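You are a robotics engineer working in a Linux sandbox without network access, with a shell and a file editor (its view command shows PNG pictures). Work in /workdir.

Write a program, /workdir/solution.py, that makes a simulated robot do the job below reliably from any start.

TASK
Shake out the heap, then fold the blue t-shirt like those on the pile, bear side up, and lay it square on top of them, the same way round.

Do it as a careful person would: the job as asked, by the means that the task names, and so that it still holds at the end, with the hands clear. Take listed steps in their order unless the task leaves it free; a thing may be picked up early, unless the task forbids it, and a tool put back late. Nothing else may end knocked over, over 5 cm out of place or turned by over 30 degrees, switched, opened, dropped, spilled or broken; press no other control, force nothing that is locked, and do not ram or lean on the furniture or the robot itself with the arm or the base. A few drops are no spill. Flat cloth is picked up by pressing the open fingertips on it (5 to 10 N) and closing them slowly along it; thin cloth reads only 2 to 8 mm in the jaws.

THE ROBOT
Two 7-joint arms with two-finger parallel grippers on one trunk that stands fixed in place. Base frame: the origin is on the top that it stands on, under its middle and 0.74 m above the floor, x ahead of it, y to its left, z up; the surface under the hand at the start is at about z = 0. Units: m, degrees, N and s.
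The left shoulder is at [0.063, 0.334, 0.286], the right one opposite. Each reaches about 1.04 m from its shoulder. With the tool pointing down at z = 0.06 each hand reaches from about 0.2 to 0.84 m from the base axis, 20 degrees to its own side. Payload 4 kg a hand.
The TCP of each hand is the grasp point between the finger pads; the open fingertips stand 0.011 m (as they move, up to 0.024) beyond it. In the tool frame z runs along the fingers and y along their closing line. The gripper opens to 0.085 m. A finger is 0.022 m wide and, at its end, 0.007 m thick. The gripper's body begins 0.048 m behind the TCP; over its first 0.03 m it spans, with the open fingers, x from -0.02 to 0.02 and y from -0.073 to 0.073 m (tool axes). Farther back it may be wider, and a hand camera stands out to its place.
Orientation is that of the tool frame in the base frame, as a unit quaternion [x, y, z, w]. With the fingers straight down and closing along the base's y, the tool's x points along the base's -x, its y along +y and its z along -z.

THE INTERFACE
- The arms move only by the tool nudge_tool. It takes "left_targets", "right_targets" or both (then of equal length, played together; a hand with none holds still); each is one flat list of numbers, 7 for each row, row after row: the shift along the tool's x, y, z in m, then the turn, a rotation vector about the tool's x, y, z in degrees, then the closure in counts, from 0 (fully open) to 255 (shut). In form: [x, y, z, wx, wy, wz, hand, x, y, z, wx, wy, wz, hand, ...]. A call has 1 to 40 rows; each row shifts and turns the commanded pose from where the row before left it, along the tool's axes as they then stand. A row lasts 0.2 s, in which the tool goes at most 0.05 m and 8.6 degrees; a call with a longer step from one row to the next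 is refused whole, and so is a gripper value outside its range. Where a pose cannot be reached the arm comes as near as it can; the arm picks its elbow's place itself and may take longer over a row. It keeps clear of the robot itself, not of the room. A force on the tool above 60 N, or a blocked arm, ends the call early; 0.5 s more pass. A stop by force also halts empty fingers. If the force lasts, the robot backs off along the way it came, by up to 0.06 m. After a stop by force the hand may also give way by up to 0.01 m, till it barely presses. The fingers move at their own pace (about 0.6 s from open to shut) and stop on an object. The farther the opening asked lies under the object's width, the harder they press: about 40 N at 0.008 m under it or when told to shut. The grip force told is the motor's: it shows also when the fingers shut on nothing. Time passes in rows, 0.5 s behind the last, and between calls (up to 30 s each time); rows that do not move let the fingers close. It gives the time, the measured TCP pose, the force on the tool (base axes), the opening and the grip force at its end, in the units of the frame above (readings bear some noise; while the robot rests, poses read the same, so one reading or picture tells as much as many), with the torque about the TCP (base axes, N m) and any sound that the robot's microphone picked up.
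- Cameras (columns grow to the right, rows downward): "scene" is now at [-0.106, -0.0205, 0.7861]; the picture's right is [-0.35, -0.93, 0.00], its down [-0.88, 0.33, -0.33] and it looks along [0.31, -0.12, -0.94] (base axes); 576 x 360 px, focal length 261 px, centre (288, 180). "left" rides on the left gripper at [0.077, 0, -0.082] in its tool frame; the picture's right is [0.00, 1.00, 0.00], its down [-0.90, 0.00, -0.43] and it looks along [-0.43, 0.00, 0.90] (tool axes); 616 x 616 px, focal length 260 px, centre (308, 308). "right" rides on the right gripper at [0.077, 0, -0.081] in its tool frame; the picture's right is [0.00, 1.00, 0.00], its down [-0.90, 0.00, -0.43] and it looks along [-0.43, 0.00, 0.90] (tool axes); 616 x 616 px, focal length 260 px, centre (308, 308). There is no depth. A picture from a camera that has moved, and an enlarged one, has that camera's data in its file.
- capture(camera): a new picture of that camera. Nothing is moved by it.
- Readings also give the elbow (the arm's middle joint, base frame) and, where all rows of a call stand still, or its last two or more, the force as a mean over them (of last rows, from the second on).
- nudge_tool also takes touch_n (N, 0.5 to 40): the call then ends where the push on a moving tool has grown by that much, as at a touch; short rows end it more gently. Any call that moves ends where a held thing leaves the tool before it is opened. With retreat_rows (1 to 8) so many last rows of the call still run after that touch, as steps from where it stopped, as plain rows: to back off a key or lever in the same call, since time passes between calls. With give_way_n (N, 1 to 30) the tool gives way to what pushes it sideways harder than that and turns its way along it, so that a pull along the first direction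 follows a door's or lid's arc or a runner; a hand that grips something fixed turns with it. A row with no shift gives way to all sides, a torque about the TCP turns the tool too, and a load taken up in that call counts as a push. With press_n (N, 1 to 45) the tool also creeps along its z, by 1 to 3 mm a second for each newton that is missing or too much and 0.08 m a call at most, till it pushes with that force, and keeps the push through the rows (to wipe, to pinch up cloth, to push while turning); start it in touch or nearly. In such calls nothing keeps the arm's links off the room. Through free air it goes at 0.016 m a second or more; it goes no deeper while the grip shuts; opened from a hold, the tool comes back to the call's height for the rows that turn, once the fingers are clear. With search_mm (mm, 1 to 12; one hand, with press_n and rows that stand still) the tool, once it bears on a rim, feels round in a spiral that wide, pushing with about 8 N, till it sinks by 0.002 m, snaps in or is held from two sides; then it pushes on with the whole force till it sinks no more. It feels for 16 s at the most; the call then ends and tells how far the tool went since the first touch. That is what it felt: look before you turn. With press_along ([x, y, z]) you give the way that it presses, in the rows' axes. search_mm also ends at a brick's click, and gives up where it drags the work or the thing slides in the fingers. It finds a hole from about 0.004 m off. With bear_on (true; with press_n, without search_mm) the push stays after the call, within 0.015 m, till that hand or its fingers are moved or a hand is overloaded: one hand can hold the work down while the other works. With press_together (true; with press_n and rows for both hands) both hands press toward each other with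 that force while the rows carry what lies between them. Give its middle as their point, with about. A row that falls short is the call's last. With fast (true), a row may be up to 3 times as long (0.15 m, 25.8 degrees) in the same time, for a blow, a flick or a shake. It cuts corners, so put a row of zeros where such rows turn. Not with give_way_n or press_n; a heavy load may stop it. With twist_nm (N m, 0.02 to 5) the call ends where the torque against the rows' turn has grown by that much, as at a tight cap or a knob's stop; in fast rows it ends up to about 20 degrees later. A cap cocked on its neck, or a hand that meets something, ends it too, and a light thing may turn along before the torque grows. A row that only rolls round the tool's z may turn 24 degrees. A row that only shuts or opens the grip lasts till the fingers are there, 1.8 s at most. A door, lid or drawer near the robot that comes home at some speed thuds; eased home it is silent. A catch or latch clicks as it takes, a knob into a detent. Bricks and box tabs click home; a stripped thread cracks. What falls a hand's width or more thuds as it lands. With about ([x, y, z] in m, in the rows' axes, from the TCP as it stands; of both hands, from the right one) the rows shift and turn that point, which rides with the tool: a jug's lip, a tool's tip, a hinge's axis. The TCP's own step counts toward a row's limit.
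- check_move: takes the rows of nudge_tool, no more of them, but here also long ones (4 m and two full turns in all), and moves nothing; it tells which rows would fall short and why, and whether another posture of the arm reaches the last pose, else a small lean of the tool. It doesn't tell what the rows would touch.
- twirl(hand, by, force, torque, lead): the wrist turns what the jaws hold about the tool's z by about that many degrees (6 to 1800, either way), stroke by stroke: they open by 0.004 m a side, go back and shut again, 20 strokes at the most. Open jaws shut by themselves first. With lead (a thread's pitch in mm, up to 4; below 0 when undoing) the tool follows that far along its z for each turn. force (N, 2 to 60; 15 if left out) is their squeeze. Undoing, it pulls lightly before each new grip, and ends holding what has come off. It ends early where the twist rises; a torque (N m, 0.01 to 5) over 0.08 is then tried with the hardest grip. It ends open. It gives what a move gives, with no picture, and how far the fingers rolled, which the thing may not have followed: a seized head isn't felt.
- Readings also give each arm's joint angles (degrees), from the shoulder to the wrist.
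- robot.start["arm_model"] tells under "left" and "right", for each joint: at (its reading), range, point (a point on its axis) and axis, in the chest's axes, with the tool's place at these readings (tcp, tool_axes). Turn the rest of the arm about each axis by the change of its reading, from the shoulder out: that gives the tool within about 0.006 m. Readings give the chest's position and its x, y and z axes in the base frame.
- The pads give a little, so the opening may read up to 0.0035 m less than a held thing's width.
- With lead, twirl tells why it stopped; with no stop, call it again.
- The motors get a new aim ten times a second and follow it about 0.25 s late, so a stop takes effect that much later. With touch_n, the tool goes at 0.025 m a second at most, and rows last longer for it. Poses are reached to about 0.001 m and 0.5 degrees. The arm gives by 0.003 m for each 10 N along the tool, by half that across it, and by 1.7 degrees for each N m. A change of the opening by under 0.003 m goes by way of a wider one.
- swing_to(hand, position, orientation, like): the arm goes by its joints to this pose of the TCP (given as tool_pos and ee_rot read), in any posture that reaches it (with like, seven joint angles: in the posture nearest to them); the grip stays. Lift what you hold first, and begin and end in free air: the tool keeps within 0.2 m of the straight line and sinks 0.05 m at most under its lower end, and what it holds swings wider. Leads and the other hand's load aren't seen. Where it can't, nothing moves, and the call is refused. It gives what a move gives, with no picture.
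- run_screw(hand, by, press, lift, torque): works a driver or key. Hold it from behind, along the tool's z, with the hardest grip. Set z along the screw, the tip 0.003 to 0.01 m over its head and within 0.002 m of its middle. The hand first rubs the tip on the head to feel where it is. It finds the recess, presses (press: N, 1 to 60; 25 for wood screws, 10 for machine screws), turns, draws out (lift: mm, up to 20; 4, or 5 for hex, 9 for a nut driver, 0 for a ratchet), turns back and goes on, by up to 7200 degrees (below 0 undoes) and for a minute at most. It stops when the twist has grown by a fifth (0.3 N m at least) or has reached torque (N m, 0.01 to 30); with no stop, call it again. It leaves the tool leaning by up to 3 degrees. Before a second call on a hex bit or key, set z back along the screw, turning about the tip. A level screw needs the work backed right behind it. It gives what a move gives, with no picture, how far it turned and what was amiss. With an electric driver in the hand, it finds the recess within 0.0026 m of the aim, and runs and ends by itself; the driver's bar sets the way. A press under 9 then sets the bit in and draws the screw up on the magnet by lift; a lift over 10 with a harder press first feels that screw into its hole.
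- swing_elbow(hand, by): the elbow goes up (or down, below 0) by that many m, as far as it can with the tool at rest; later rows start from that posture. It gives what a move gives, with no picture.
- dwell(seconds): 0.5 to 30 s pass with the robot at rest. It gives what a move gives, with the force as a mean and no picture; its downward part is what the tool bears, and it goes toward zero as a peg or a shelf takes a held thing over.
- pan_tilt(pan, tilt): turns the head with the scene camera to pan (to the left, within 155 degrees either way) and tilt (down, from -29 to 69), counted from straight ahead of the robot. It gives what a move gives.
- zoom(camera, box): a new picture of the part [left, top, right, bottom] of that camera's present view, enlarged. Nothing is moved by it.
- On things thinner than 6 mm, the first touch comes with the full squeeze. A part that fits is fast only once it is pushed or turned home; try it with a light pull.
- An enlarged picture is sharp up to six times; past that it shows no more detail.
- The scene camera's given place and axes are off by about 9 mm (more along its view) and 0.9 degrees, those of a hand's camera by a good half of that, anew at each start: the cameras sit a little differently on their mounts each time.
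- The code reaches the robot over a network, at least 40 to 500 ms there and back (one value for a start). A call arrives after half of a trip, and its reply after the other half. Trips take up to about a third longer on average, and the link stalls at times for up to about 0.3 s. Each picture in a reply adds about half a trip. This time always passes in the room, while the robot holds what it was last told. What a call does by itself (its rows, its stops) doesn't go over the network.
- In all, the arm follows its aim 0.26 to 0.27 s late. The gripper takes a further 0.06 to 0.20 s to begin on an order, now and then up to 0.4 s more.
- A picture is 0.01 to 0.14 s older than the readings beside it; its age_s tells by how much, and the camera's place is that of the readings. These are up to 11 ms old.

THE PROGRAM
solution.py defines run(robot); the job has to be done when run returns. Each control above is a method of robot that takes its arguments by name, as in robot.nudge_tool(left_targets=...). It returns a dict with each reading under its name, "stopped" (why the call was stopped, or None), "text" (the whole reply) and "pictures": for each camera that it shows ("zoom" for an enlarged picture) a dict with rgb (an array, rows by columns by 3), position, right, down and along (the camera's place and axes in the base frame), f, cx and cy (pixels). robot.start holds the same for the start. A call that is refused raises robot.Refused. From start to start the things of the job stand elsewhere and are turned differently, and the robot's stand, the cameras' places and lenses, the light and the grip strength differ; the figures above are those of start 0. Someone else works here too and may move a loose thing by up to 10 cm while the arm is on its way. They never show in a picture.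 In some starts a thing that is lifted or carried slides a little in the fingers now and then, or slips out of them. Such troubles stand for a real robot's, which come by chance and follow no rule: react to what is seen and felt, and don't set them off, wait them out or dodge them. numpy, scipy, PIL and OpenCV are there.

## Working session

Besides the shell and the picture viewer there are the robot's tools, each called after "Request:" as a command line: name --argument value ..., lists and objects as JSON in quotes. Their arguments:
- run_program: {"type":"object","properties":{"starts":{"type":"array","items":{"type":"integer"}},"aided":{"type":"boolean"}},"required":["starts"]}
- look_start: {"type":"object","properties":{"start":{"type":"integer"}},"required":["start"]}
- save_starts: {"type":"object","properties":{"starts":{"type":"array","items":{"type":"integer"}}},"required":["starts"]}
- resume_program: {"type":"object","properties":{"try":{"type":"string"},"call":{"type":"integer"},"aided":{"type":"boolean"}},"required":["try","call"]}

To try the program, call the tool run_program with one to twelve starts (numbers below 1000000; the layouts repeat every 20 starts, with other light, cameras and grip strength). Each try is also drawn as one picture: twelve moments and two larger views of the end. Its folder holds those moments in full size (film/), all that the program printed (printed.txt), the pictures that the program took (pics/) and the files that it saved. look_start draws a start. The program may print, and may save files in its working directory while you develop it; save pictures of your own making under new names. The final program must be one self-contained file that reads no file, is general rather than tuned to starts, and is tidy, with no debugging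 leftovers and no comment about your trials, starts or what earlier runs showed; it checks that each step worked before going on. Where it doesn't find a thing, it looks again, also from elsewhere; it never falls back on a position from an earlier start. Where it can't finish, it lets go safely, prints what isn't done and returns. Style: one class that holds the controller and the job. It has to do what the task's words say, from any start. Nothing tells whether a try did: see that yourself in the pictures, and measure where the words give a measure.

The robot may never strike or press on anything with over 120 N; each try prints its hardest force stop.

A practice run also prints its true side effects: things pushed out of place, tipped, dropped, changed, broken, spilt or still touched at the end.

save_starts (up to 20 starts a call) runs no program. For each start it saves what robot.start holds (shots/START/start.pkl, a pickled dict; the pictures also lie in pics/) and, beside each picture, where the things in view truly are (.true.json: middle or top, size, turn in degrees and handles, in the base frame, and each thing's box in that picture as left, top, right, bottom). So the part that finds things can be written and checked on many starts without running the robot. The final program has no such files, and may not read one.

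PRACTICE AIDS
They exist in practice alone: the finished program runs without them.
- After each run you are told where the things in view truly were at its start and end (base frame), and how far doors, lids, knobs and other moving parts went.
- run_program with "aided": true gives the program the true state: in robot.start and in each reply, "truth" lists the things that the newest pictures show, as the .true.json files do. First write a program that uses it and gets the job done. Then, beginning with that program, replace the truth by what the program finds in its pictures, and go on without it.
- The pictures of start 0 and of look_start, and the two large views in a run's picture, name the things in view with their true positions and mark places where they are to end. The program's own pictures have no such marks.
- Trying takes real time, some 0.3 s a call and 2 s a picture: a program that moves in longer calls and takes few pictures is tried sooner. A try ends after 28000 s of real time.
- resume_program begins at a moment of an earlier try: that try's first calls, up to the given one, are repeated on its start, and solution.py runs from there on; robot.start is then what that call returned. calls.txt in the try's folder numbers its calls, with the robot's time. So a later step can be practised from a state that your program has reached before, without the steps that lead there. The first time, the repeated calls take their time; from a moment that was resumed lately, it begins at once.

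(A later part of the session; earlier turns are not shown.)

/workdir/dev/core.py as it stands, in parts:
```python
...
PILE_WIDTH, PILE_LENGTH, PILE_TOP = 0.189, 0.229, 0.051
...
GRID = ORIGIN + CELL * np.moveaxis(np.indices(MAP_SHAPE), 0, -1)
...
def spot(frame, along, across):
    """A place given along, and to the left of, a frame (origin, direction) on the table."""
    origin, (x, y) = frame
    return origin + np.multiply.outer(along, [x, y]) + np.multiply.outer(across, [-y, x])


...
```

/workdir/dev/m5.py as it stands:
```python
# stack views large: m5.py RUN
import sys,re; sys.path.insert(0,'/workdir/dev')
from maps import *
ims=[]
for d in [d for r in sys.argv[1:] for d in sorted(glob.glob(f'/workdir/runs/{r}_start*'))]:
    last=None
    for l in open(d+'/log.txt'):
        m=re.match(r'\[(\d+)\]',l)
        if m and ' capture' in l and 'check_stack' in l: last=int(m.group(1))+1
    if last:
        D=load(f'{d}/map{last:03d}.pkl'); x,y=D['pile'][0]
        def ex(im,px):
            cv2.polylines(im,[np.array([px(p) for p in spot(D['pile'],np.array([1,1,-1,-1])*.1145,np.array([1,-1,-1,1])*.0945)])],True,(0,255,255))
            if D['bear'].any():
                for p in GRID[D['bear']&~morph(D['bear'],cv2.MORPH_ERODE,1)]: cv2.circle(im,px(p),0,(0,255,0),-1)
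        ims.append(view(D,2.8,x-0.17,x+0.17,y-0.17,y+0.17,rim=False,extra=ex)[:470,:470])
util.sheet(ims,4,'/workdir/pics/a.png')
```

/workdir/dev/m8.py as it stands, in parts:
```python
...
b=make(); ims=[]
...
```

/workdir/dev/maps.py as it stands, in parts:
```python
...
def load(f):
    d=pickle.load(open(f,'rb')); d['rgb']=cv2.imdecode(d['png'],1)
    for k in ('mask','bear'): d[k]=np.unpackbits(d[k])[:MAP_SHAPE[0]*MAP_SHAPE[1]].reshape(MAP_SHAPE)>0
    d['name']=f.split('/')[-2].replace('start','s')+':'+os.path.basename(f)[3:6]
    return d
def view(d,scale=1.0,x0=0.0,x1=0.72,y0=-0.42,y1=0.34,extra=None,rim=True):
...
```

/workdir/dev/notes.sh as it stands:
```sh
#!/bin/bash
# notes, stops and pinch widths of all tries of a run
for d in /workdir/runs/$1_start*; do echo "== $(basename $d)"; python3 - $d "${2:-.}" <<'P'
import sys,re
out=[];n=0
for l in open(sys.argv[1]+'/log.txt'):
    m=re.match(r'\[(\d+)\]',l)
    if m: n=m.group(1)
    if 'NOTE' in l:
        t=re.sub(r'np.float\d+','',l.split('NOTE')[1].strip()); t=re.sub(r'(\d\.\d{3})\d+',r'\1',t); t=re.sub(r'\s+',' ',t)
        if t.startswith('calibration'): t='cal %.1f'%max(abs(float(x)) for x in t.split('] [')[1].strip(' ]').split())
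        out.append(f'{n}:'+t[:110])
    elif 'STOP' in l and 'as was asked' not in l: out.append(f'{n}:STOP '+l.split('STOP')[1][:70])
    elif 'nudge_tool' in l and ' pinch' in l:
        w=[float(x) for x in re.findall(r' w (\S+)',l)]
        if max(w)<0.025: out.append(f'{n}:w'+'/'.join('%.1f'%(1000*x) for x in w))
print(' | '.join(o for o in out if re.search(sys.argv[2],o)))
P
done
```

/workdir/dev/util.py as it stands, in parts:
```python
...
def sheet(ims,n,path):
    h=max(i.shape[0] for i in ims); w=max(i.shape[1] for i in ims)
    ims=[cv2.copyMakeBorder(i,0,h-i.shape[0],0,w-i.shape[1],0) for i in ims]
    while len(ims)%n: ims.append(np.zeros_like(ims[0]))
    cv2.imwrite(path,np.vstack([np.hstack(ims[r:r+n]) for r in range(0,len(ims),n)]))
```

Request:
run_program --starts '[240,241,242,243,244,245,246,247,248,249,250,251]' --aided true

```text
start 240: the program ran to its end; ended at 679 s after 273 calls; force stops 0; side effects: none; picture: runs/037_start240/film.png
truly, at the start (base frame, m): blue t-shirt middle [0.109, -0.093, 0.032], its own corners (two of the hem, then the upper outer ends) [[0.105, -0.014, 0.001], [0.114, -0.086, 0.001], [0.011, -0.142, 0.001], [0.186, -0.038, 0.001]], the middle of its top edge [0.087, -0.177, 0.005], 20% lying open; folded blue t-shirt middle [0.07, -0.556, 0.04], turned -79.0 degrees; folded blue t-shirt middle [0.081, -0.544, 0.019], turned -82.0 degrees; stacking board middle [0.074, -0.55, 0.005], turned -81.0 degrees
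truly, at the end (base frame, m): blue t-shirt middle [0.079, -0.552, 0.065], its own corners (two of the hem, then the upper outer ends) [[0.155, -0.485, 0.06], [0.191, -0.595, 0.061], [0.055, -0.632, 0.06], [0.02, -0.48, 0.069]], the middle of its top edge [0.186, -0.524, 0.052], 27% lying open; guest towel middle [0.347, 0.449, 0.023], its own corners [[0.472, 0.478, 0.001], [0.359, 0.49, 0.004], [0.201, 0.506, 0.003], [0.334, 0.406, 0.017]], 18% lying open; folded blue t-shirt middle [0.07, -0.556, 0.04], turned -79.0 degrees; folded blue t-shirt middle [0.081, -0.544, 0.019], turned -82.0 degrees; stacking board middle [0.074, -0.55, 0.005], turned -81.0 degrees

start 241: the program ran to its end; ended at 1227 s after 521 calls; force stops 0; side effects: none; picture: runs/037_start241/film.png
truly, at the start (base frame, m): blue t-shirt middle [0.041, -0.137, 0.032], its own corners (two of the hem, then the upper outer ends) [[0.046, -0.216, 0.001], [0.036, -0.144, 0.001], [0.139, -0.088, 0.001], [-0.036, -0.192, 0.001]], the middle of its top edge [0.063, -0.053, 0.005], 21% lying open; folded blue t-shirt middle [-0.011, -0.568, 0.04], turned -112.0 degrees; folded blue t-shirt middle [-0.002, -0.564, 0.019], turned -114.0 degrees; stacking board middle [-0.004, -0.566, 0.005], turned -113.0 degrees
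truly, at the end (base frame, m): blue t-shirt middle [-0.016, -0.578, 0.065], its own corners (two of the hem, then the upper outer ends) [[0.07, -0.613, 0.06], [0.03, -0.701, 0.055], [-0.001, -0.591, 0.069], [-0.017, -0.522, 0.062]], the middle of its top edge [0.076, -0.646, 0.063], 29% lying open; guest towel middle [0.297, 0.399, 0.022], its own corners [[0.422, 0.428, 0.001], [0.312, 0.44, 0.005], [0.151, 0.456, 0.004], [0.284, 0.355, 0.016]], 18% lying open; folded blue t-shirt middle [-0.011, -0.568, 0.04], turned -112.0 degrees; folded blue t-shirt middle [-0.002, -0.564, 0.019], turned -114.0 degrees; stacking board middle [-0.004, -0.566, 0.005], turned -113.0 degrees

start 242: the program ran to its end; ended at 507 s after 217 calls; force stops 0; side effects: none; picture: runs/037_start242/film.png
truly, at the start (base frame, m): blue t-shirt middle [0.191, -0.187, 0.032], its own corners (two of the hem, then the upper outer ends) [[0.195, -0.266, 0.001], [0.186, -0.194, 0.001], [0.289, -0.138, 0.001], [0.114, -0.242, 0.001]], the middle of its top edge [0.213, -0.103, 0.005], 21% lying open; folded blue t-shirt middle [0.253, -0.599, 0.04], turned -69.0 degrees; folded blue t-shirt middle [0.261, -0.591, 0.019], turned -72.0 degrees; stacking board middle [0.256, -0.593, 0.005], turned -71.0 degrees
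truly, at the end (base frame, m): blue t-shirt middle [0.248, -0.6, 0.064], its own corners (two of the hem, then the upper outer ends) [[0.305, -0.564, 0.056], [0.347, -0.603, 0.056], [0.23, -0.591, 0.059], [0.296, -0.602, 0.064]], the middle of its top edge [0.367, -0.572, 0.05], 29% lying open; guest towel middle [0.447, 0.349, 0.023], its own corners [[0.572, 0.378, 0.001], [0.459, 0.39, 0.004], [0.301, 0.406, 0.003], [0.434, 0.306, 0.017]], 18% lying open; folded blue t-shirt middle [0.252, -0.599, 0.04], turned -69.0 degrees; folded blue t-shirt middle [0.261, -0.591, 0.019], turned -72.0 degrees; stacking board middle [0.256, -0.593, 0.005], turned -71.0 degrees

start 243: the program ran to its end; ended at 2059 s after 817 calls; force stops 1, the hardest at 60 N; side effects: none; picture: runs/037_start243/film.png
truly, at the start (base frame, m): blue t-shirt middle [0.191, -0.187, 0.032], its own corners (two of the hem, then the upper outer ends) [[0.196, -0.266, 0.001], [0.186, -0.194, 0.001], [0.289, -0.137, 0.001], [0.114, -0.242, 0.001]], the middle of its top edge [0.213, -0.103, 0.005], 21% lying open; folded blue t-shirt middle [0.247, -0.611, 0.04], turned -119.0 degrees; folded blue t-shirt middle [0.255, -0.608, 0.019], turned -122.0 degrees; stacking board middle [0.253, -0.61, 0.005], turned -121.0 degrees
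truly, at the end (base frame, m): blue t-shirt middle [0.24, -0.612, 0.065], its own corners (two of the hem, then the upper outer ends) [[0.324, -0.657, 0.061], [0.296, -0.667, 0.059], [0.232, -0.576, 0.056], [0.258, -0.596, 0.057]], the middle of its top edge [0.338, -0.68, 0.052], 27% lying open; guest towel middle [0.447, 0.349, 0.023], its own corners [[0.572, 0.378, 0.001], [0.459, 0.391, 0.004], [0.301, 0.406, 0.003], [0.434, 0.307, 0.017]], 18% lying open; folded blue t-shirt middle [0.247, -0.611, 0.04], turned -119.0 degrees; folded blue t-shirt middle [0.255, -0.608, 0.019], turned -122.0 degrees; stacking board middle [0.253, -0.61, 0.005], turned -121.0 degrees

start 244: the program ran to its end; ended at 688 s after 314 calls; force stops 0; side effects: none; picture: runs/037_start244/film.png
truly, at the start (base frame, m): blue t-shirt middle [0.041, -0.137, 0.032], its own corners (two of the hem, then the upper outer ends) [[0.045, -0.216, 0.001], [0.036, -0.144, 0.001], [0.139, -0.088, 0.001], [-0.036, -0.192, 0.001]], the middle of its top edge [0.063, -0.053, 0.005], 21% lying open; folded blue t-shirt middle [0.025, -0.587, 0.04], turned -109.0 degrees; folded blue t-shirt middle [0.034, -0.584, 0.019], turned -112.0 degrees; stacking board middle [0.031, -0.584, 0.005], turned -111.0 degrees
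truly, at the end (base frame, m): blue t-shirt middle [0.038, -0.592, 0.064], its own corners (two of the hem, then the upper outer ends) [[0.132, -0.584, 0.072], [0.111, -0.661, 0.056], [-0.013, -0.649, 0.069], [0.032, -0.502, 0.06]], the middle of its top edge [0.131, -0.644, 0.051], 28% lying open; guest towel middle [0.297, 0.399, 0.023], its own corners [[0.422, 0.428, 0.001], [0.309, 0.44, 0.004], [0.151, 0.456, 0.003], [0.284, 0.356, 0.017]], 18% lying open; folded blue t-shirt middle [0.025, -0.587, 0.04], turned -109.0 degrees; folded blue t-shirt middle [0.034, -0.584, 0.019], turned -112.0 degrees; stacking board middle [0.031, -0.584, 0.005], turned -111.0 degrees

start 245: the program ran to its end; ended at 2113 s after 776 calls; force stops 0; side effects: none; picture: runs/037_start245/film.png
truly, at the start (base frame, m): blue t-shirt middle [0.041, -0.137, 0.032], its own corners (two of the hem, then the upper outer ends) [[0.046, -0.216, 0.001], [0.036, -0.144, 0.001], [0.139, -0.088, 0.001], [-0.036, -0.192, 0.001]], the middle of its top edge [0.063, -0.053, 0.005], 21% lying open
truly, at the end (base frame, m): blue t-shirt middle [0.001, -0.627, 0.065], its own corners (two of the hem, then the upper outer ends) [[0.078, -0.577, 0.06], [0.118, -0.688, 0.065], [-0.038, -0.67, 0.056], [-0.047, -0.584, 0.064]], the middle of its top edge [0.112, -0.622, 0.058], 27% lying open; guest towel middle [0.297, 0.399, 0.023], its own corners [[0.422, 0.428, 0.001], [0.309, 0.441, 0.004], [0.151, 0.456, 0.003], [0.284, 0.357, 0.017]], 18% lying open; folded blue t-shirt middle [0.001, -0.635, 0.04], turned -81.0 degrees; folded blue t-shirt middle [0.013, -0.624, 0.019], turned -83.0 degrees; stacking board middle [0.006, -0.63, 0.005], turned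 -82.0 degrees

start 246: the program ran to its end; ended at 1146 s after 430 calls; force stops 0; side effects: none; picture: runs/037_start246/film.png
truly, at the start (base frame, m): blue t-shirt middle [0.191, -0.187, 0.032], its own corners (two of the hem, then the upper outer ends) [[0.195, -0.266, 0.001], [0.186, -0.194, 0.001], [0.289, -0.138, 0.001], [0.114, -0.242, 0.001]], the middle of its top edge [0.213, -0.103, 0.005], 21% lying open; folded blue t-shirt middle [0.194, -0.617, 0.04], turned -63.0 degrees; folded blue t-shirt middle [0.201, -0.613, 0.019], turned -66.0 degrees; stacking board middle [0.196, -0.611, 0.005], turned -64.0 degrees; guest towel middle [0.447, 0.349, 0.023], its own corners [[0.572, 0.378, 0.001], [0.459, 0.39, 0.004], [0.301, 0.406, 0.003], [0.434, 0.306, 0.017]], 18% lying open
truly, at the end (base frame, m): blue t-shirt middle [0.208, -0.615, 0.066], its own corners (two of the hem, then the upper outer ends) [[0.287, -0.532, 0.058], [0.316, -0.618, 0.057], [0.261, -0.708, 0.053], [0.134, -0.579, 0.06]], the middle of its top edge [0.299, -0.561, 0.061], 28% lying open; guest towel middle [0.447, 0.349, 0.023], its own corners [[0.572, 0.378, 0.001], [0.459, 0.39, 0.004], [0.301, 0.406, 0.003], [0.434, 0.306, 0.017]], 18% lying open; folded blue t-shirt middle [0.193, -0.618, 0.04], turned -63.0 degrees; folded blue t-shirt middle [0.201, -0.613, 0.019], turned -66.0 degrees; stacking board middle [0.196, -0.611, 0.005], turned -64.0 degrees

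start 247: the program ran to its end; ended at 624 s after 276 calls; force stops 0; side effects: none; picture: runs/037_start247/film.png
truly, at the start (base frame, m): blue t-shirt middle [0.041, -0.137, 0.032], its own corners (two of the hem, then the upper outer ends) [[0.046, -0.216, 0.001], [0.036, -0.144, 0.001], [0.139, -0.088, 0.001], [-0.036, -0.192, 0.001]], the middle of its top edge [0.063, -0.053, 0.005], 21% lying open
truly, at the end (base frame, m): blue t-shirt middle [-0.03, -0.578, 0.063], its own corners (two of the hem, then the upper outer ends) [[0.041, -0.53, 0.066], [0.052, -0.569, 0.066], [0.014, -0.593, 0.067], [-0.068, -0.494, 0.045]], the middle of its top edge [0.075, -0.55, 0.052], 30% lying open; guest towel middle [0.297, 0.399, 0.023], its own corners [[0.422, 0.428, 0.001], [0.309, 0.441, 0.004], [0.151, 0.456, 0.003], [0.284, 0.357, 0.017]], 18% lying open; folded blue t-shirt middle [-0.027, -0.576, 0.04], turned -75.0 degrees; folded blue t-shirt middle [-0.017, -0.563, 0.019], turned -78.0 degrees; stacking board middle [-0.023, -0.57, 0.005], turned -76.0 degrees

start 248: the program ran to its end; ended at 1705 s after 704 calls; force stops 0; side effects: none; picture: runs/037_start248/film.png
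truly, at the start (base frame, m): blue t-shirt middle [0.109, -0.093, 0.032], its own corners (two of the hem, then the upper outer ends) [[0.105, -0.014, 0.001], [0.114, -0.086, 0.001], [0.011, -0.142, 0.001], [0.186, -0.038, 0.001]], the middle of its top edge [0.087, -0.177, 0.005], 20% lying open; folded blue t-shirt middle [0.077, -0.575, 0.04], turned -99.0 degrees; folded blue t-shirt middle [0.087, -0.578, 0.019], turned -101.0 degrees; stacking board middle [0.083, -0.571, 0.005], turned -100.0 degrees
truly, at the end (base frame, m): blue t-shirt middle [0.083, -0.585, 0.063], its own corners (two of the hem, then the upper outer ends) [[0.191, -0.578, 0.06], [0.182, -0.667, 0.049], [0.023, -0.646, 0.061], [0.103, -0.509, 0.059]], the middle of its top edge [0.178, -0.606, 0.059], 29% lying open; guest towel middle [0.347, 0.449, 0.023], its own corners [[0.472, 0.478, 0.001], [0.359, 0.49, 0.004], [0.201, 0.506, 0.003], [0.334, 0.406, 0.017]], 18% lying open; folded blue t-shirt middle [0.077, -0.575, 0.04], turned -99.0 degrees; folded blue t-shirt middle [0.087, -0.578, 0.019], turned -101.0 degrees; stacking board middle [0.083, -0.571, 0.005], turned -100.0 degrees

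start 249: the program ran to its end; ended at 494 s after 208 calls; force stops 0; side effects: none; picture: runs/037_start249/film.png
truly, at the start (base frame, m): blue t-shirt middle [0.109, -0.093, 0.032], its own corners (two of the hem, then the upper outer ends) [[0.105, -0.014, 0.001], [0.114, -0.086, 0.001], [0.011, -0.142, 0.001], [0.186, -0.038, 0.001]], the middle of its top edge [0.087, -0.177, 0.005], 20% lying open; folded blue t-shirt middle [0.072, -0.561, 0.04], turned -73.0 degrees; folded blue t-shirt middle [0.081, -0.55, 0.019], turned -75.0 degrees; stacking board middle [0.076, -0.555, 0.005], turned -74.0 degrees
truly, at the end (base frame, m): blue t-shirt middle [0.067, -0.571, 0.065], its own corners (two of the hem, then the upper outer ends) [[0.156, -0.533, 0.073], [0.163, -0.589, 0.061], [0.037, -0.566, 0.061], [0.078, -0.564, 0.065]], the middle of its top edge [0.172, -0.558, 0.068], 29% lying open; guest towel middle [0.347, 0.449, 0.023], its own corners [[0.472, 0.478, 0.001], [0.359, 0.49, 0.004], [0.201, 0.506, 0.003], [0.334, 0.406, 0.017]], 18% lying open; folded blue t-shirt middle [0.072, -0.561, 0.04], turned -73.0 degrees; folded blue t-shirt middle [0.081, -0.55, 0.019], turned -75.0 degrees; stacking board middle [0.076, -0.555, 0.005], turned -74.0 degrees

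start 250: the program ran to its end; ended at 733 s after 305 calls; force stops 0; side effects: none; picture: runs/037_start250/film.png
truly, at the start (base frame, m): blue t-shirt middle [0.109, -0.093, 0.032], its own corners (two of the hem, then the upper outer ends) [[0.105, -0.014, 0.001], [0.114, -0.086, 0.001], [0.011, -0.142, 0.001], [0.186, -0.038, 0.001]], the middle of its top edge [0.087, -0.177, 0.005], 20% lying open; folded blue t-shirt middle [0.082, -0.535, 0.04], turned -90.0 degrees; folded blue t-shirt middle [0.092, -0.532, 0.019], turned -93.0 degrees; stacking board middle [0.088, -0.53, 0.005], turned -91.0 degrees
truly, at the end (base frame, m): blue t-shirt middle [0.099, -0.539, 0.065], its own corners (two of the hem, then the upper outer ends) [[0.207, -0.516, 0.058], [0.188, -0.585, 0.065], [0.085, -0.611, 0.062], [0.079, -0.529, 0.056]], the middle of its top edge [0.21, -0.556, 0.06], 29% lying open; guest towel middle [0.347, 0.449, 0.023], its own corners [[0.472, 0.478, 0.001], [0.359, 0.491, 0.004], [0.201, 0.506, 0.003], [0.334, 0.407, 0.017]], 18% lying open; folded blue t-shirt middle [0.082, -0.535, 0.04], turned -90.0 degrees; folded blue t-shirt middle [0.092, -0.532, 0.019], turned -93.0 degrees; stacking board middle [0.088, -0.53, 0.005], turned -91.0 degrees

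start 251: the program ran to its end; ended at 563 s after 238 calls; force stops 0; side effects: none; picture: runs/037_start251/film.png
truly, at the start (base frame, m): blue t-shirt middle [0.059, -0.143, 0.032], its own corners (two of the hem, then the upper outer ends) [[0.055, -0.064, 0.001], [0.064, -0.136, 0.001], [-0.039, -0.192, 0.001], [0.136, -0.088, 0.001]], the middle of its top edge [0.037, -0.227, 0.005], 20% lying open; folded blue t-shirt middle [0.067, -0.559, 0.04], turned -89.0 degrees; folded blue t-shirt middle [0.077, -0.555, 0.019], turned -91.0 degrees; stacking board middle [0.073, -0.555, 0.005], turned -90.0 degrees
truly, at the end (base frame, m): blue t-shirt middle [0.061, -0.565, 0.066], its own corners (two of the hem, then the upper outer ends) [[0.116, -0.558, 0.059], [0.143, -0.614, 0.061], [0.093, -0.642, 0.07], [0.069, -0.51, 0.074]], the middle of its top edge [0.179, -0.572, 0.061], 29% lying open; guest towel middle [0.297, 0.399, 0.023], its own corners [[0.422, 0.428, 0.001], [0.309, 0.441, 0.004], [0.151, 0.456, 0.003], [0.284, 0.357, 0.017]], 18% lying open; folded blue t-shirt middle [0.067, -0.559, 0.04], turned -89.0 degrees; folded blue t-shirt middle [0.077, -0.555, 0.019], turned -91.0 degrees; stacking board middle [0.073, -0.555, 0.005], turned -90.0 degrees
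```

```bash
cd /workdir; dev/notes.sh 037 'STOP|trouble|again|sleeves|fill|stacked' | cut -c1-1800; python3 dev/m5.py 037
```

```text
== 037_start240
172:sleeves | 237:fill 0.906 | 272:stacked -0.026 0.003 5.565 0.0
== 037_start241
108:STOP  stopped in row 16 (right hand): the held thing left the tool; the com | 108:trouble stopped in row 16 (right hand): the held thing left the tool; the commanded pose is now the measured o | 411:sleeves | 482:fill 0.893 | 519:stacked -0.050 -0.017 -12.961 0.0
== 037_start242
123:sleeves | 182:fill 0.925 | 215:stacked -0.041 0.004 -0.131 0.0
== 037_start243
95:trouble the left hand holds no cloth | 206:sleeves | 259:fill 0.911 | 293:stacked -0.023 0.033 7.868 0.0 | 293:again check_stack the shirt does not lie square on the pile | 297:stacked -0.023 0.033 7.727 0.0 | 297:again do_job the shirt does not lie square on the pile | 624:trouble the left hand fell short | 625:STOP  stopped in row 6 (right hand): the force on the tool passed its limit | 720:sleeves | 778:fill 0.887 | 814:stacked -0.045 -0.009 1.870 0.0
== 037_start244
205:sleeves | 277:fill 0.941 | 311:stacked -0.031 -0.003 -6.334 0.0
== 037_start245
134:trouble the left hand holds no cloth | 135:STOP  stopped in row 4 (left hand): the held thing left the tool; the comma | 243:sleeves | 309:fill 0.836 | 309:again do_job the folded shirt is not square | 556:STOP  stopped in row 15 (right hand): the held thing left the tool; the com | 556:trouble stopped in row 15 (right hand): the held thing left the tool; the commanded pose is now the measured o | 631:STOP  stopped in row 3 (right hand): the held thing left the tool; the comm | 631:trouble stopped in row 3 (right hand): the held thing left the tool; the commanded pose is now the measured on | 668:sleeves | 738:fill 0.895 | 773:stacked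 -0.020 0.006 -3.426 0.0
== 037_start246
164:sleeves | 227:fill 0.853 | 227:again do_job the folded shirt is not square | 336:sleeves | 394:fill 0.882 | 428:stacked -0.032 -0.000 4.844 0.0
== 037_start247
169:sleeves | 240:fill 0.901 | 274:stacked -0.042 -0.002 -2.779 0.0
== 037_start248
130:sleeves | 192:fill 0.906 | 229:stacked -0.033 0.030 7.885 0.0 | 229:again check_stack the shirt does not lie square on the pile | 233:stacked -0.033 0.030 7.841 0.0 | 233:again do_job the shirt does not lie square on the pile | 602:sleeves | 663:fill 0.899 | 702:stacked -0.037 0.003 3.663 0.0
== 037_start249
107:sleeves | 170:fill 0.875 | 207:stacked -0.053 -0.005 -3.872 0.0
== 037_start250
121:STOP  stopped in row 17 (left hand): the held thing left the tool; the comm | 121:trouble stopped in row 17 (left hand): the held thing left the tool; the commanded pose is now the measured on | 205:sleeves | 271:fill 0.907 | 303:stacked -0.018 0.002 -8.881 0.0
== 037_start251
132:sleeves | 199:fill 0.881 | 237:stacked -0.042 -0.001 -6.024 0.0
```

View /workdir/pics/a.png

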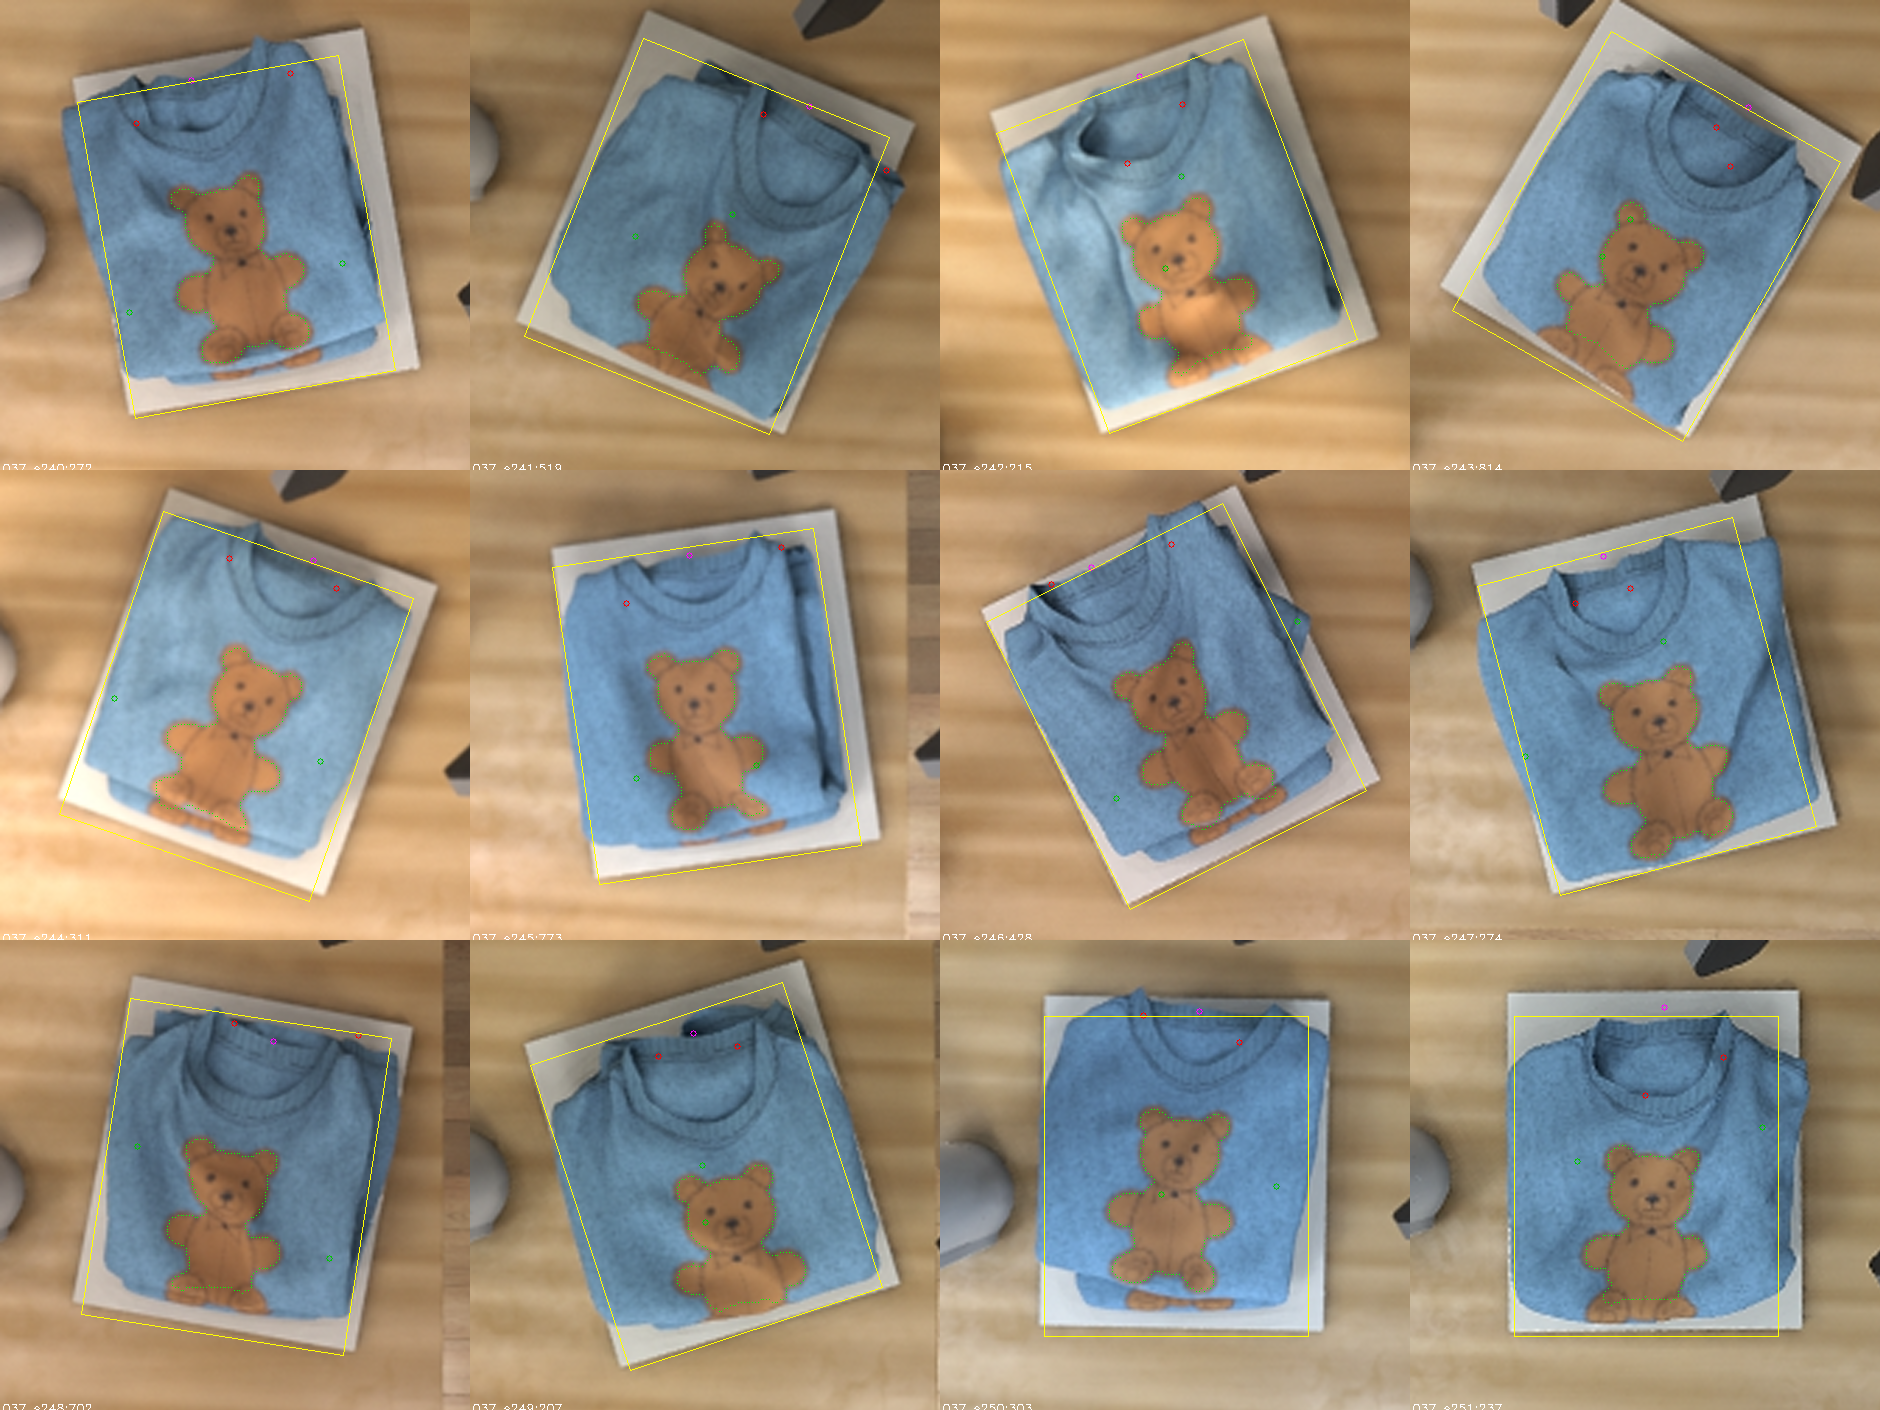

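```bash
cd /workdir && sed -n '/^\[61[0-9]\]/,/^\[630\]/p' runs/037_start243/log.txt | cut -c1-420 | head -40; cat dev/m8.py; python3 dev/m8.py 0.8 6 037_start243:200:262 037_start248:125:195 037_start245:240:310 037_start246:160:228 037_start241:408:483
```

```text
[610] nudge_tool real 23.4 t=1541.2 let_go<shake_out<first_with_room | l [0.5239, 0.1314, 0.1536] w 0.0252 F [-0.1, 0.6, 1.0] q [-23, 71, -95, 93, 69, 82, 18] m 0.084 e 4.1 | r [0.5231, -0.2485, 0.1554] w 0.0244 F [-0.6, 0.0, 0.3] q [-38, 63, -88, 98, 62, 76, 32] m 0.093 e 2.4
[611] swing_to real 1.1 t=1543.9 retire<park | l [0.5243, 0.514, 0.1957] w 0.0252 F [-0.5, -0.8, -0.5] q [-60, 64, -91, 85, 63, 92, 20] m 0.055 dq 3 like [-59, 66, -94, 84, 66, 95, 18]
[612] swing_to real 0.5 t=1545.2 retire<park | l [0.5021, 0.5605, 0.2032] w 0.0248 F [-0.9, -0.3, 0.5] q [-64, 62, -90, 83, 62, 93, 20] m 0.055 dq 4 like [-64, 65, -94, 83, 65, 97, 18]
[613] swing_to real 0.9 t=1547.3 retire<park | r [0.5023, -0.5605, 0.2032] w 0.0244 F [0.3, 0.0, 0.4] q [-65, 62, -91, 83, 62, 94, 33] m 0.054 dq 4 like [-64, 65, -94, 83, 65, 97, 32]
[614] zoom real 0.6 t=1547.3 close_up<look<find_shirt<persist
   truth {'own_corners': [[0.374, 0.134, 0.008], [0.451, 0.117, 0.007], [0.412, -0.208, 0.015], [0.433, 0.045, 0.018]], 'neck': [0.492, -0.197, 0.019], 'lies_open': 0.42, 'top_z': 0.034}
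   NOTE spread False 0.06347599999999999 None
[615] swing_to real 2.1 t=1552.9 approach<pinch | l [0.5645, 0.258, 0.1594] w 0.025 F [-0.2, 0.7, 0.1] q [-28, 72, -92, 76, 62, 97, 74] m 0.045 dq 3 like [-27, 74, -95, 76, 65, 100, 73]
[616] swing_to real 1.0 t=1555.2 approach<pinch | l [0.5229, 0.1138, 0.134] w 0.025 F [0.4, -0.3, -0.3] q [-10, 77, -93, 72, 64, 100, 99] m 0.038 dq 4 like [-10, 79, -98, 72, 67, 103, 98]
[617] swing_elbow real 0.7 t=1556.3 approach<pinch<shake_out<first_with_room | l [0.5231, 0.1141, 0.134] w 0.025 F [0.0, 0.1, -0.8] q [-10, 79, -97, 72, 66, 102, 98] m 0.032
   route 2 cpu 0.06
[618] swing_to real 1.9 t=1560.7 approach<pinch | r [0.5412, -0.2539, 0.1637] w 0.0244 F [-0.6, -0.1, -0.4] q [-28, 64, -92, 103, 79, 90, -37] m 0.064 dq 5 like [-28, 67, -96, 103, 82, 94, -38]
[619] swing_to real 1.9 t=1565.2 approach<pinch | r [0.3882, 0.0296, 0.1613] w 0.0244 F [0.1, -0.1, -0.1] q [7, 69, -98, 122, 99, 91, -107] m 0.054 dq 4 like [7, 72, -102, 121, 100, 95, -106]
[620] swing_to real 0.8 t=1566.9 approach<pinch | r [0.3534, 0.0675, 0.131] w 0.0244 F [0.3, 0.3, -0.1] q [24, 69, -88, 116, 99, 97, -123] m 0.045 dq 4 like [24, 72, -91, 116, 101, 101, -122]
[621] swing_elbow real 0.6 t=1568.2 approach<pinch<shake_out<first_with_room | r [0.3536, 0.0673, 0.131] w 0.0244 F [-0.1, -0.8, 0.8] q [24, 71, -90, 116, 100, 100, -122] m 0.036
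[622] nudge_tool real 2.0 t=1569.8 pinch<shake_out<first_with_room | l [0.5234, 0.1154, 0.0341] w 0.0378 F [0.3, -0.1, 0.1] q [-11, 85, -88, 76, 70, 92, 99] m 0.058 e 1.0 | r [0.3539, 0.0677, 0.0316] w 0.0389 F [-0.9, -0.1, 0.5] q [26, 78, -77, 119, 112, 95, -131] m 0.051 e 1.1
[623] nudge_tool real 57.6 t=1582.3 pinch<shake_out<first_with_room | l [0.5207, 0.1142, 0.0276] w 0.0031 F [-0.5, -0.6, 5.6] q [-11, 85, -88, 77, 70, 91, 99] m 0.059 e 7.0 | r [0.3579, 0.069, 0.0301] w 0.0061 F [0.1, -0.2, 7.3] q [26, 78, -76, 119, 112, 94, -130] m 0.053 e 5.2
[624] nudge_tool real 22.3 t=1587.1 shake_out<first_with_room<spread | l [0.4155, 0.078, 0.4424] w 0.0028 F [0.1, -27.5, 0.2] q [-49, 76, -120, 109, 32, 42, 31] m 0.058 e 13.1 | r [0.417, -0.1998, 0.4417] w 0.0028 F [0.0, 26.7, 0.0] q [-43, 94, -152, 102, 52, 81, 13] m 0.043 e 11.4
   NOTE trouble the left hand fell short
[625] nudge_tool real 7.3 t=1588.8 recover<spread<do_job STOP stopped in row 6 (right hand): the force on the tool passed its limit at 60 N (the readings are from after the stop); the commanded pose is now the measured one | l [0.4142, 0.1086, 0.3208] w 0.0024 F [-1.2, -30.8, -1.5] q [-51, 72, -111, 111, 38, 51, 32] m 0.081 e 282.5 | r [0.4139, -0.2197, 0.317] w 0.0015 F [0.3, 29.8, -0.9] q [-46, 92, -140, 105, 55, 9
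[626] nudge_tool real 9.7 t=1591.6 recover<spread<do_job | l [0.4108, 0.0951, 0.3238] w 0.0253 F [-0.3, -0.6, 0.1] q [-50, 71, -110, 112, 38, 49, 31] m 0.078 e 14.6 | r [0.4101, -0.2094, 0.3188] w 0.0247 F [-0.2, -1.0, -0.3] q [-46, 92, -140, 107, 54, 89, 18] m 0.065 e 11.7 !! left hand out of reach, approached as far as the arm can: row 1 (row 1: the arm can't take that pose from this posture; short by 0.0 m and 3.0
[627] swing_to real 3.5 t=1594.3 retire<park | l [0.5292, 0.4346, 0.2058] w 0.0253 F [-0.2, 0.9, -0.5] q [-61, 64, -95, 90, 56, 83, 33] m 0.072 dq 3 like [-61, 66, -98, 90, 59, 85, 31]
[628] swing_to real 0.8 t=1595.9 retire<park | l [0.502, 0.5602, 0.203] w 0.0253 F [0.5, 0.3, 1.2] q [-64, 62, -91, 83, 62, 94, 33] m 0.053 dq 4 like [-64, 65, -94, 83, 65, 97, 31]
[629] swing_to real 1.3 t=1598.6 retire<park | r [0.5151, -0.4687, 0.2063] w 0.0247 F [-0.5, 0.1, 0.2] q [-62, 68, -99, 88, 61, 92, 20] m 0.057 dq 3 like [-61, 70, -103, 88, 63, 95, 18]
[630] swing_to real 0.6 t=1600.1 retire<park | r [0.5027, -0.5601, 0.2029] w 0.0247 F [-1.3, -1.0, 0.4] q [-64, 62, -90, 83, 62, 94, 19] m 0.054 dq 4 like [-64, 65, -94, 83, 65, 97, 18]
# maps with the places where the hands pinched after them: m8.py SCALE COLS TRY:from:to ...
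import sys,re,json; sys.path.insert(0,'/workdir/dev')
from maps import *
from fake import *
b=make(); ims=[]
for a in sys.argv[3:]:
    d,lo,hi=a.split(':'); d='/workdir/runs/'+d; items=[]
    for l in open(d+'/log.txt'):
        m=re.match(r'\[(\d+)\]',l)
        if not m: continue
        n=int(m.group(1))
        if ' zoom' in l and '<look<' in l and os.path.exists(f'{d}/map{n:03d}.pkl'): items.append((n,[]))
        if items and 'nudge_tool' in l and ' pinch<' in l:
            for h,w,j in re.findall(r'\| ([lr]) .*? w (\S+) .*? q (\[.*?\])',l):
                p,T,_,_=b.forward(LEFT if h=='l' else RIGHT,np.radians([json.loads(j)])); items[-1][1].append((p[0],T[0][:,1],float(w)))
    for n,P in items:
        if int(lo)<=n<=int(hi):
            def ex(im,px):
                for p,y,w in P:
                    if w>0.02: cv2.line(im,px(p-y*w/2),px(p+y*w/2),(255,255,255),1)
                    else: cv2.circle(im,px(p),2,(0,255,0) if w>0.0008 else (0,0,255),-1)
            ims.append(view(load(f'{d}/map{n:03d}.pkl'),float(sys.argv[1]),0.04,0.64,-0.3,0.36,rim=False,extra=ex))
util.sheet(ims,int(sys.argv[2]),'/workdir/pics/a.png')
```

View /workdir/pics/a.png

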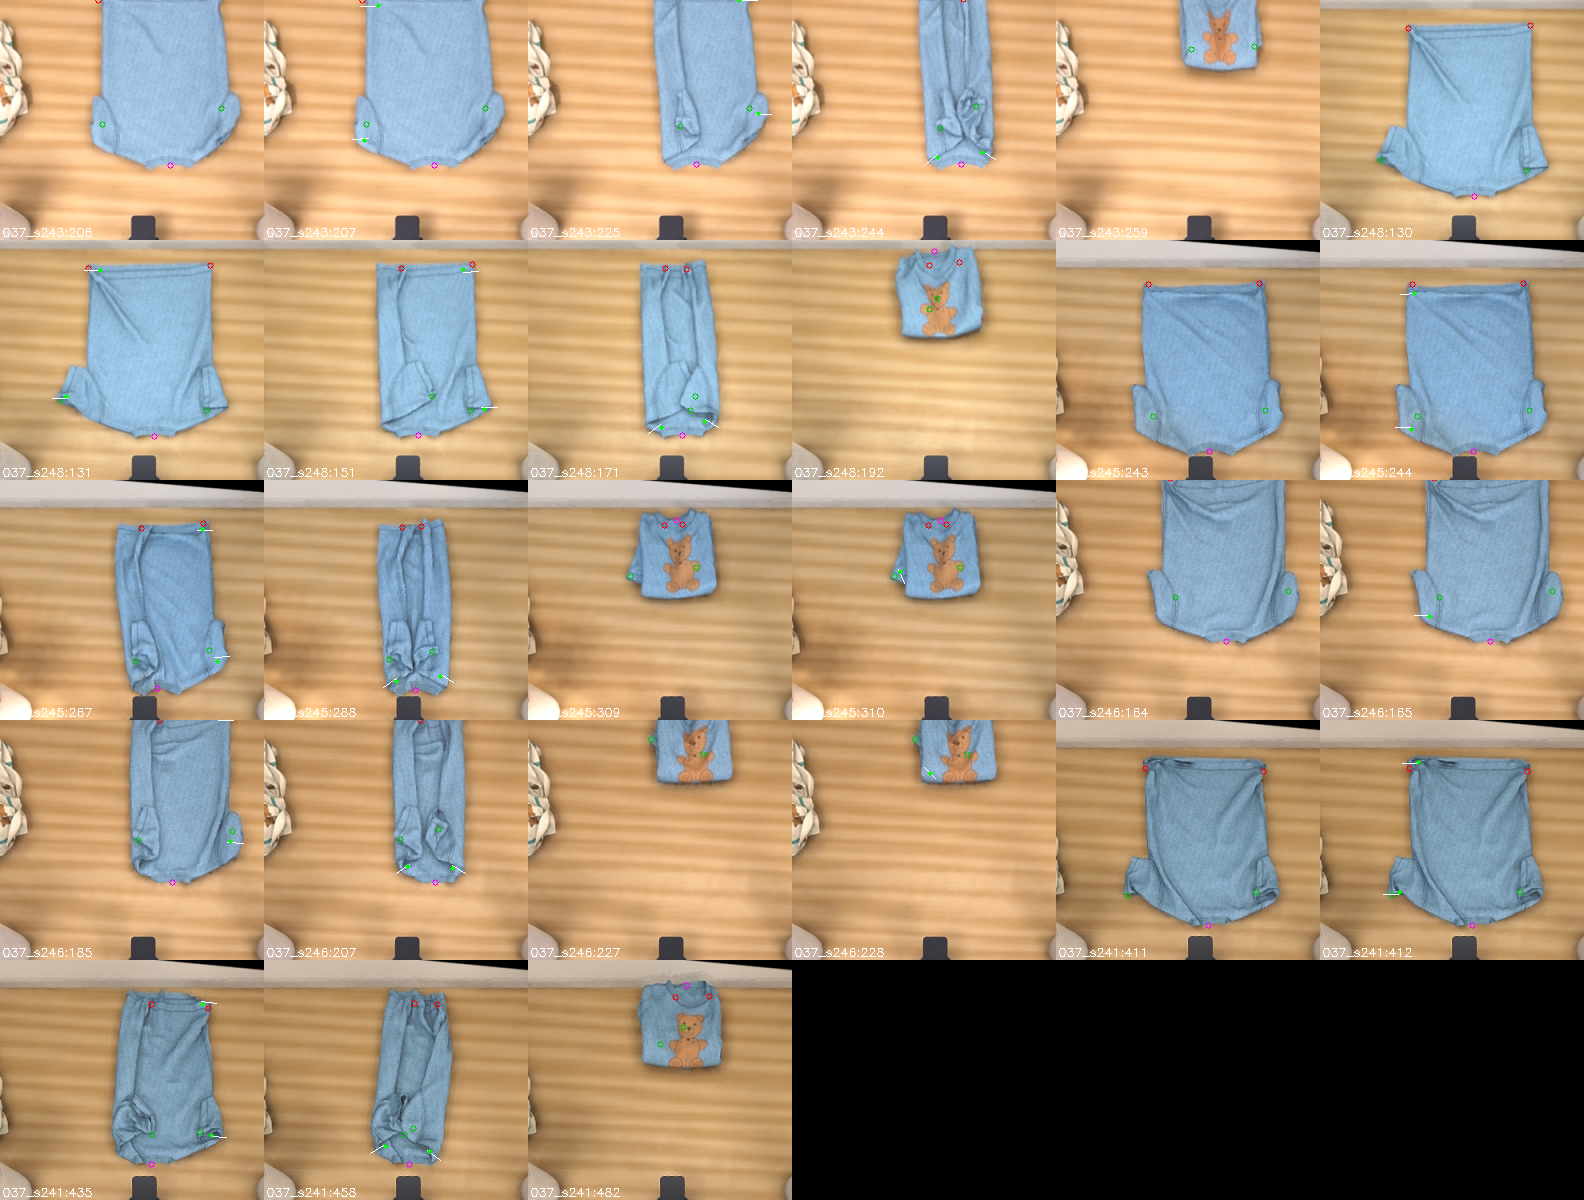

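```bash
cd /workdir && cat dev/m5.py; ls runs/037_start243/map2[6-9]* runs/037_start243/map3[0-3]* runs/037_start248/map2[0-5]*; cat > /tmp/v.py <<'E'
import sys; sys.path.insert(0,'/workdir/dev')
from maps import *
ims=[]
for f in ['037_start243/map259','037_start243/map293','037_start248/map192','037_start248/map229']:
    d=load('/workdir/runs/'+f+'.pkl'); c=GRID[d['mask']].mean(0)
    def ex(im,px):
        P=[px(spot(d['pile'],a*PILE_LENGTH/2,b*PILE_WIDTH/2)) for a,b in ((1,1),(1,-1),(-1,-1),(-1,1))]
        cv2.polylines(im,[np.array(P)],True,(0,255,255),1)
    ims.append(view(d,2.5,c[0]-.17,c[0]+.17,c[1]-.17,c[1]+.17,ex,rim=False))
util.sheet(ims,4,'/workdir/pics/b.png')
E
python3 /tmp/v.py; python3 dev/m8.py 0.6 9 037_start243:296:721 037_start248:232:603 037_start241:0:412
```

```text
# stack views large: m5.py RUN
import sys,re; sys.path.insert(0,'/workdir/dev')
from maps import *
ims=[]
for d in [d for r in sys.argv[1:] for d in sorted(glob.glob(f'/workdir/runs/{r}_start*'))]:
    last=None
    for l in open(d+'/log.txt'):
        m=re.match(r'\[(\d+)\]',l)
        if m and ' capture' in l and 'check_stack' in l: last=int(m.group(1))+1
    if last:
        D=load(f'{d}/map{last:03d}.pkl'); x,y=D['pile'][0]
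        def ex(im,px):
            cv2.polylines(im,[np.array([px(p) for p in spot(D['pile'],np.array([1,1,-1,-1])*.1145,np.array([1,-1,-1,1])*.0945)])],True,(0,255,255))
            if D['bear'].any():
                for p in GRID[D['bear']&~morph(D['bear'],cv2.MORPH_ERODE,1)]: cv2.circle(im,px(p),0,(0,255,0),-1)
        ims.append(view(D,2.8,x-0.17,x+0.17,y-0.17,y+0.17,rim=False,extra=ex)[:470,:470])
util.sheet(ims,4,'/workdir/pics/a.png')
runs/037_start243/map264.pkl
runs/037_start243/map267.pkl
runs/037_start243/map293.pkl
runs/037_start243/map297.pkl
runs/037_start243/map300.pkl
runs/037_start243/map305.pkl
runs/037_start243/map311.pkl
runs/037_start243/map315.pkl
runs/037_start243/map326.pkl
runs/037_start243/map338.pkl
runs/037_start248/map202.pkl
runs/037_start248/map229.pkl
runs/037_start248/map233.pkl
runs/037_start248/map236.pkl
runs/037_start248/map241.pkl
runs/037_start248/map246.pkl
runs/037_start248/map252.pkl
```

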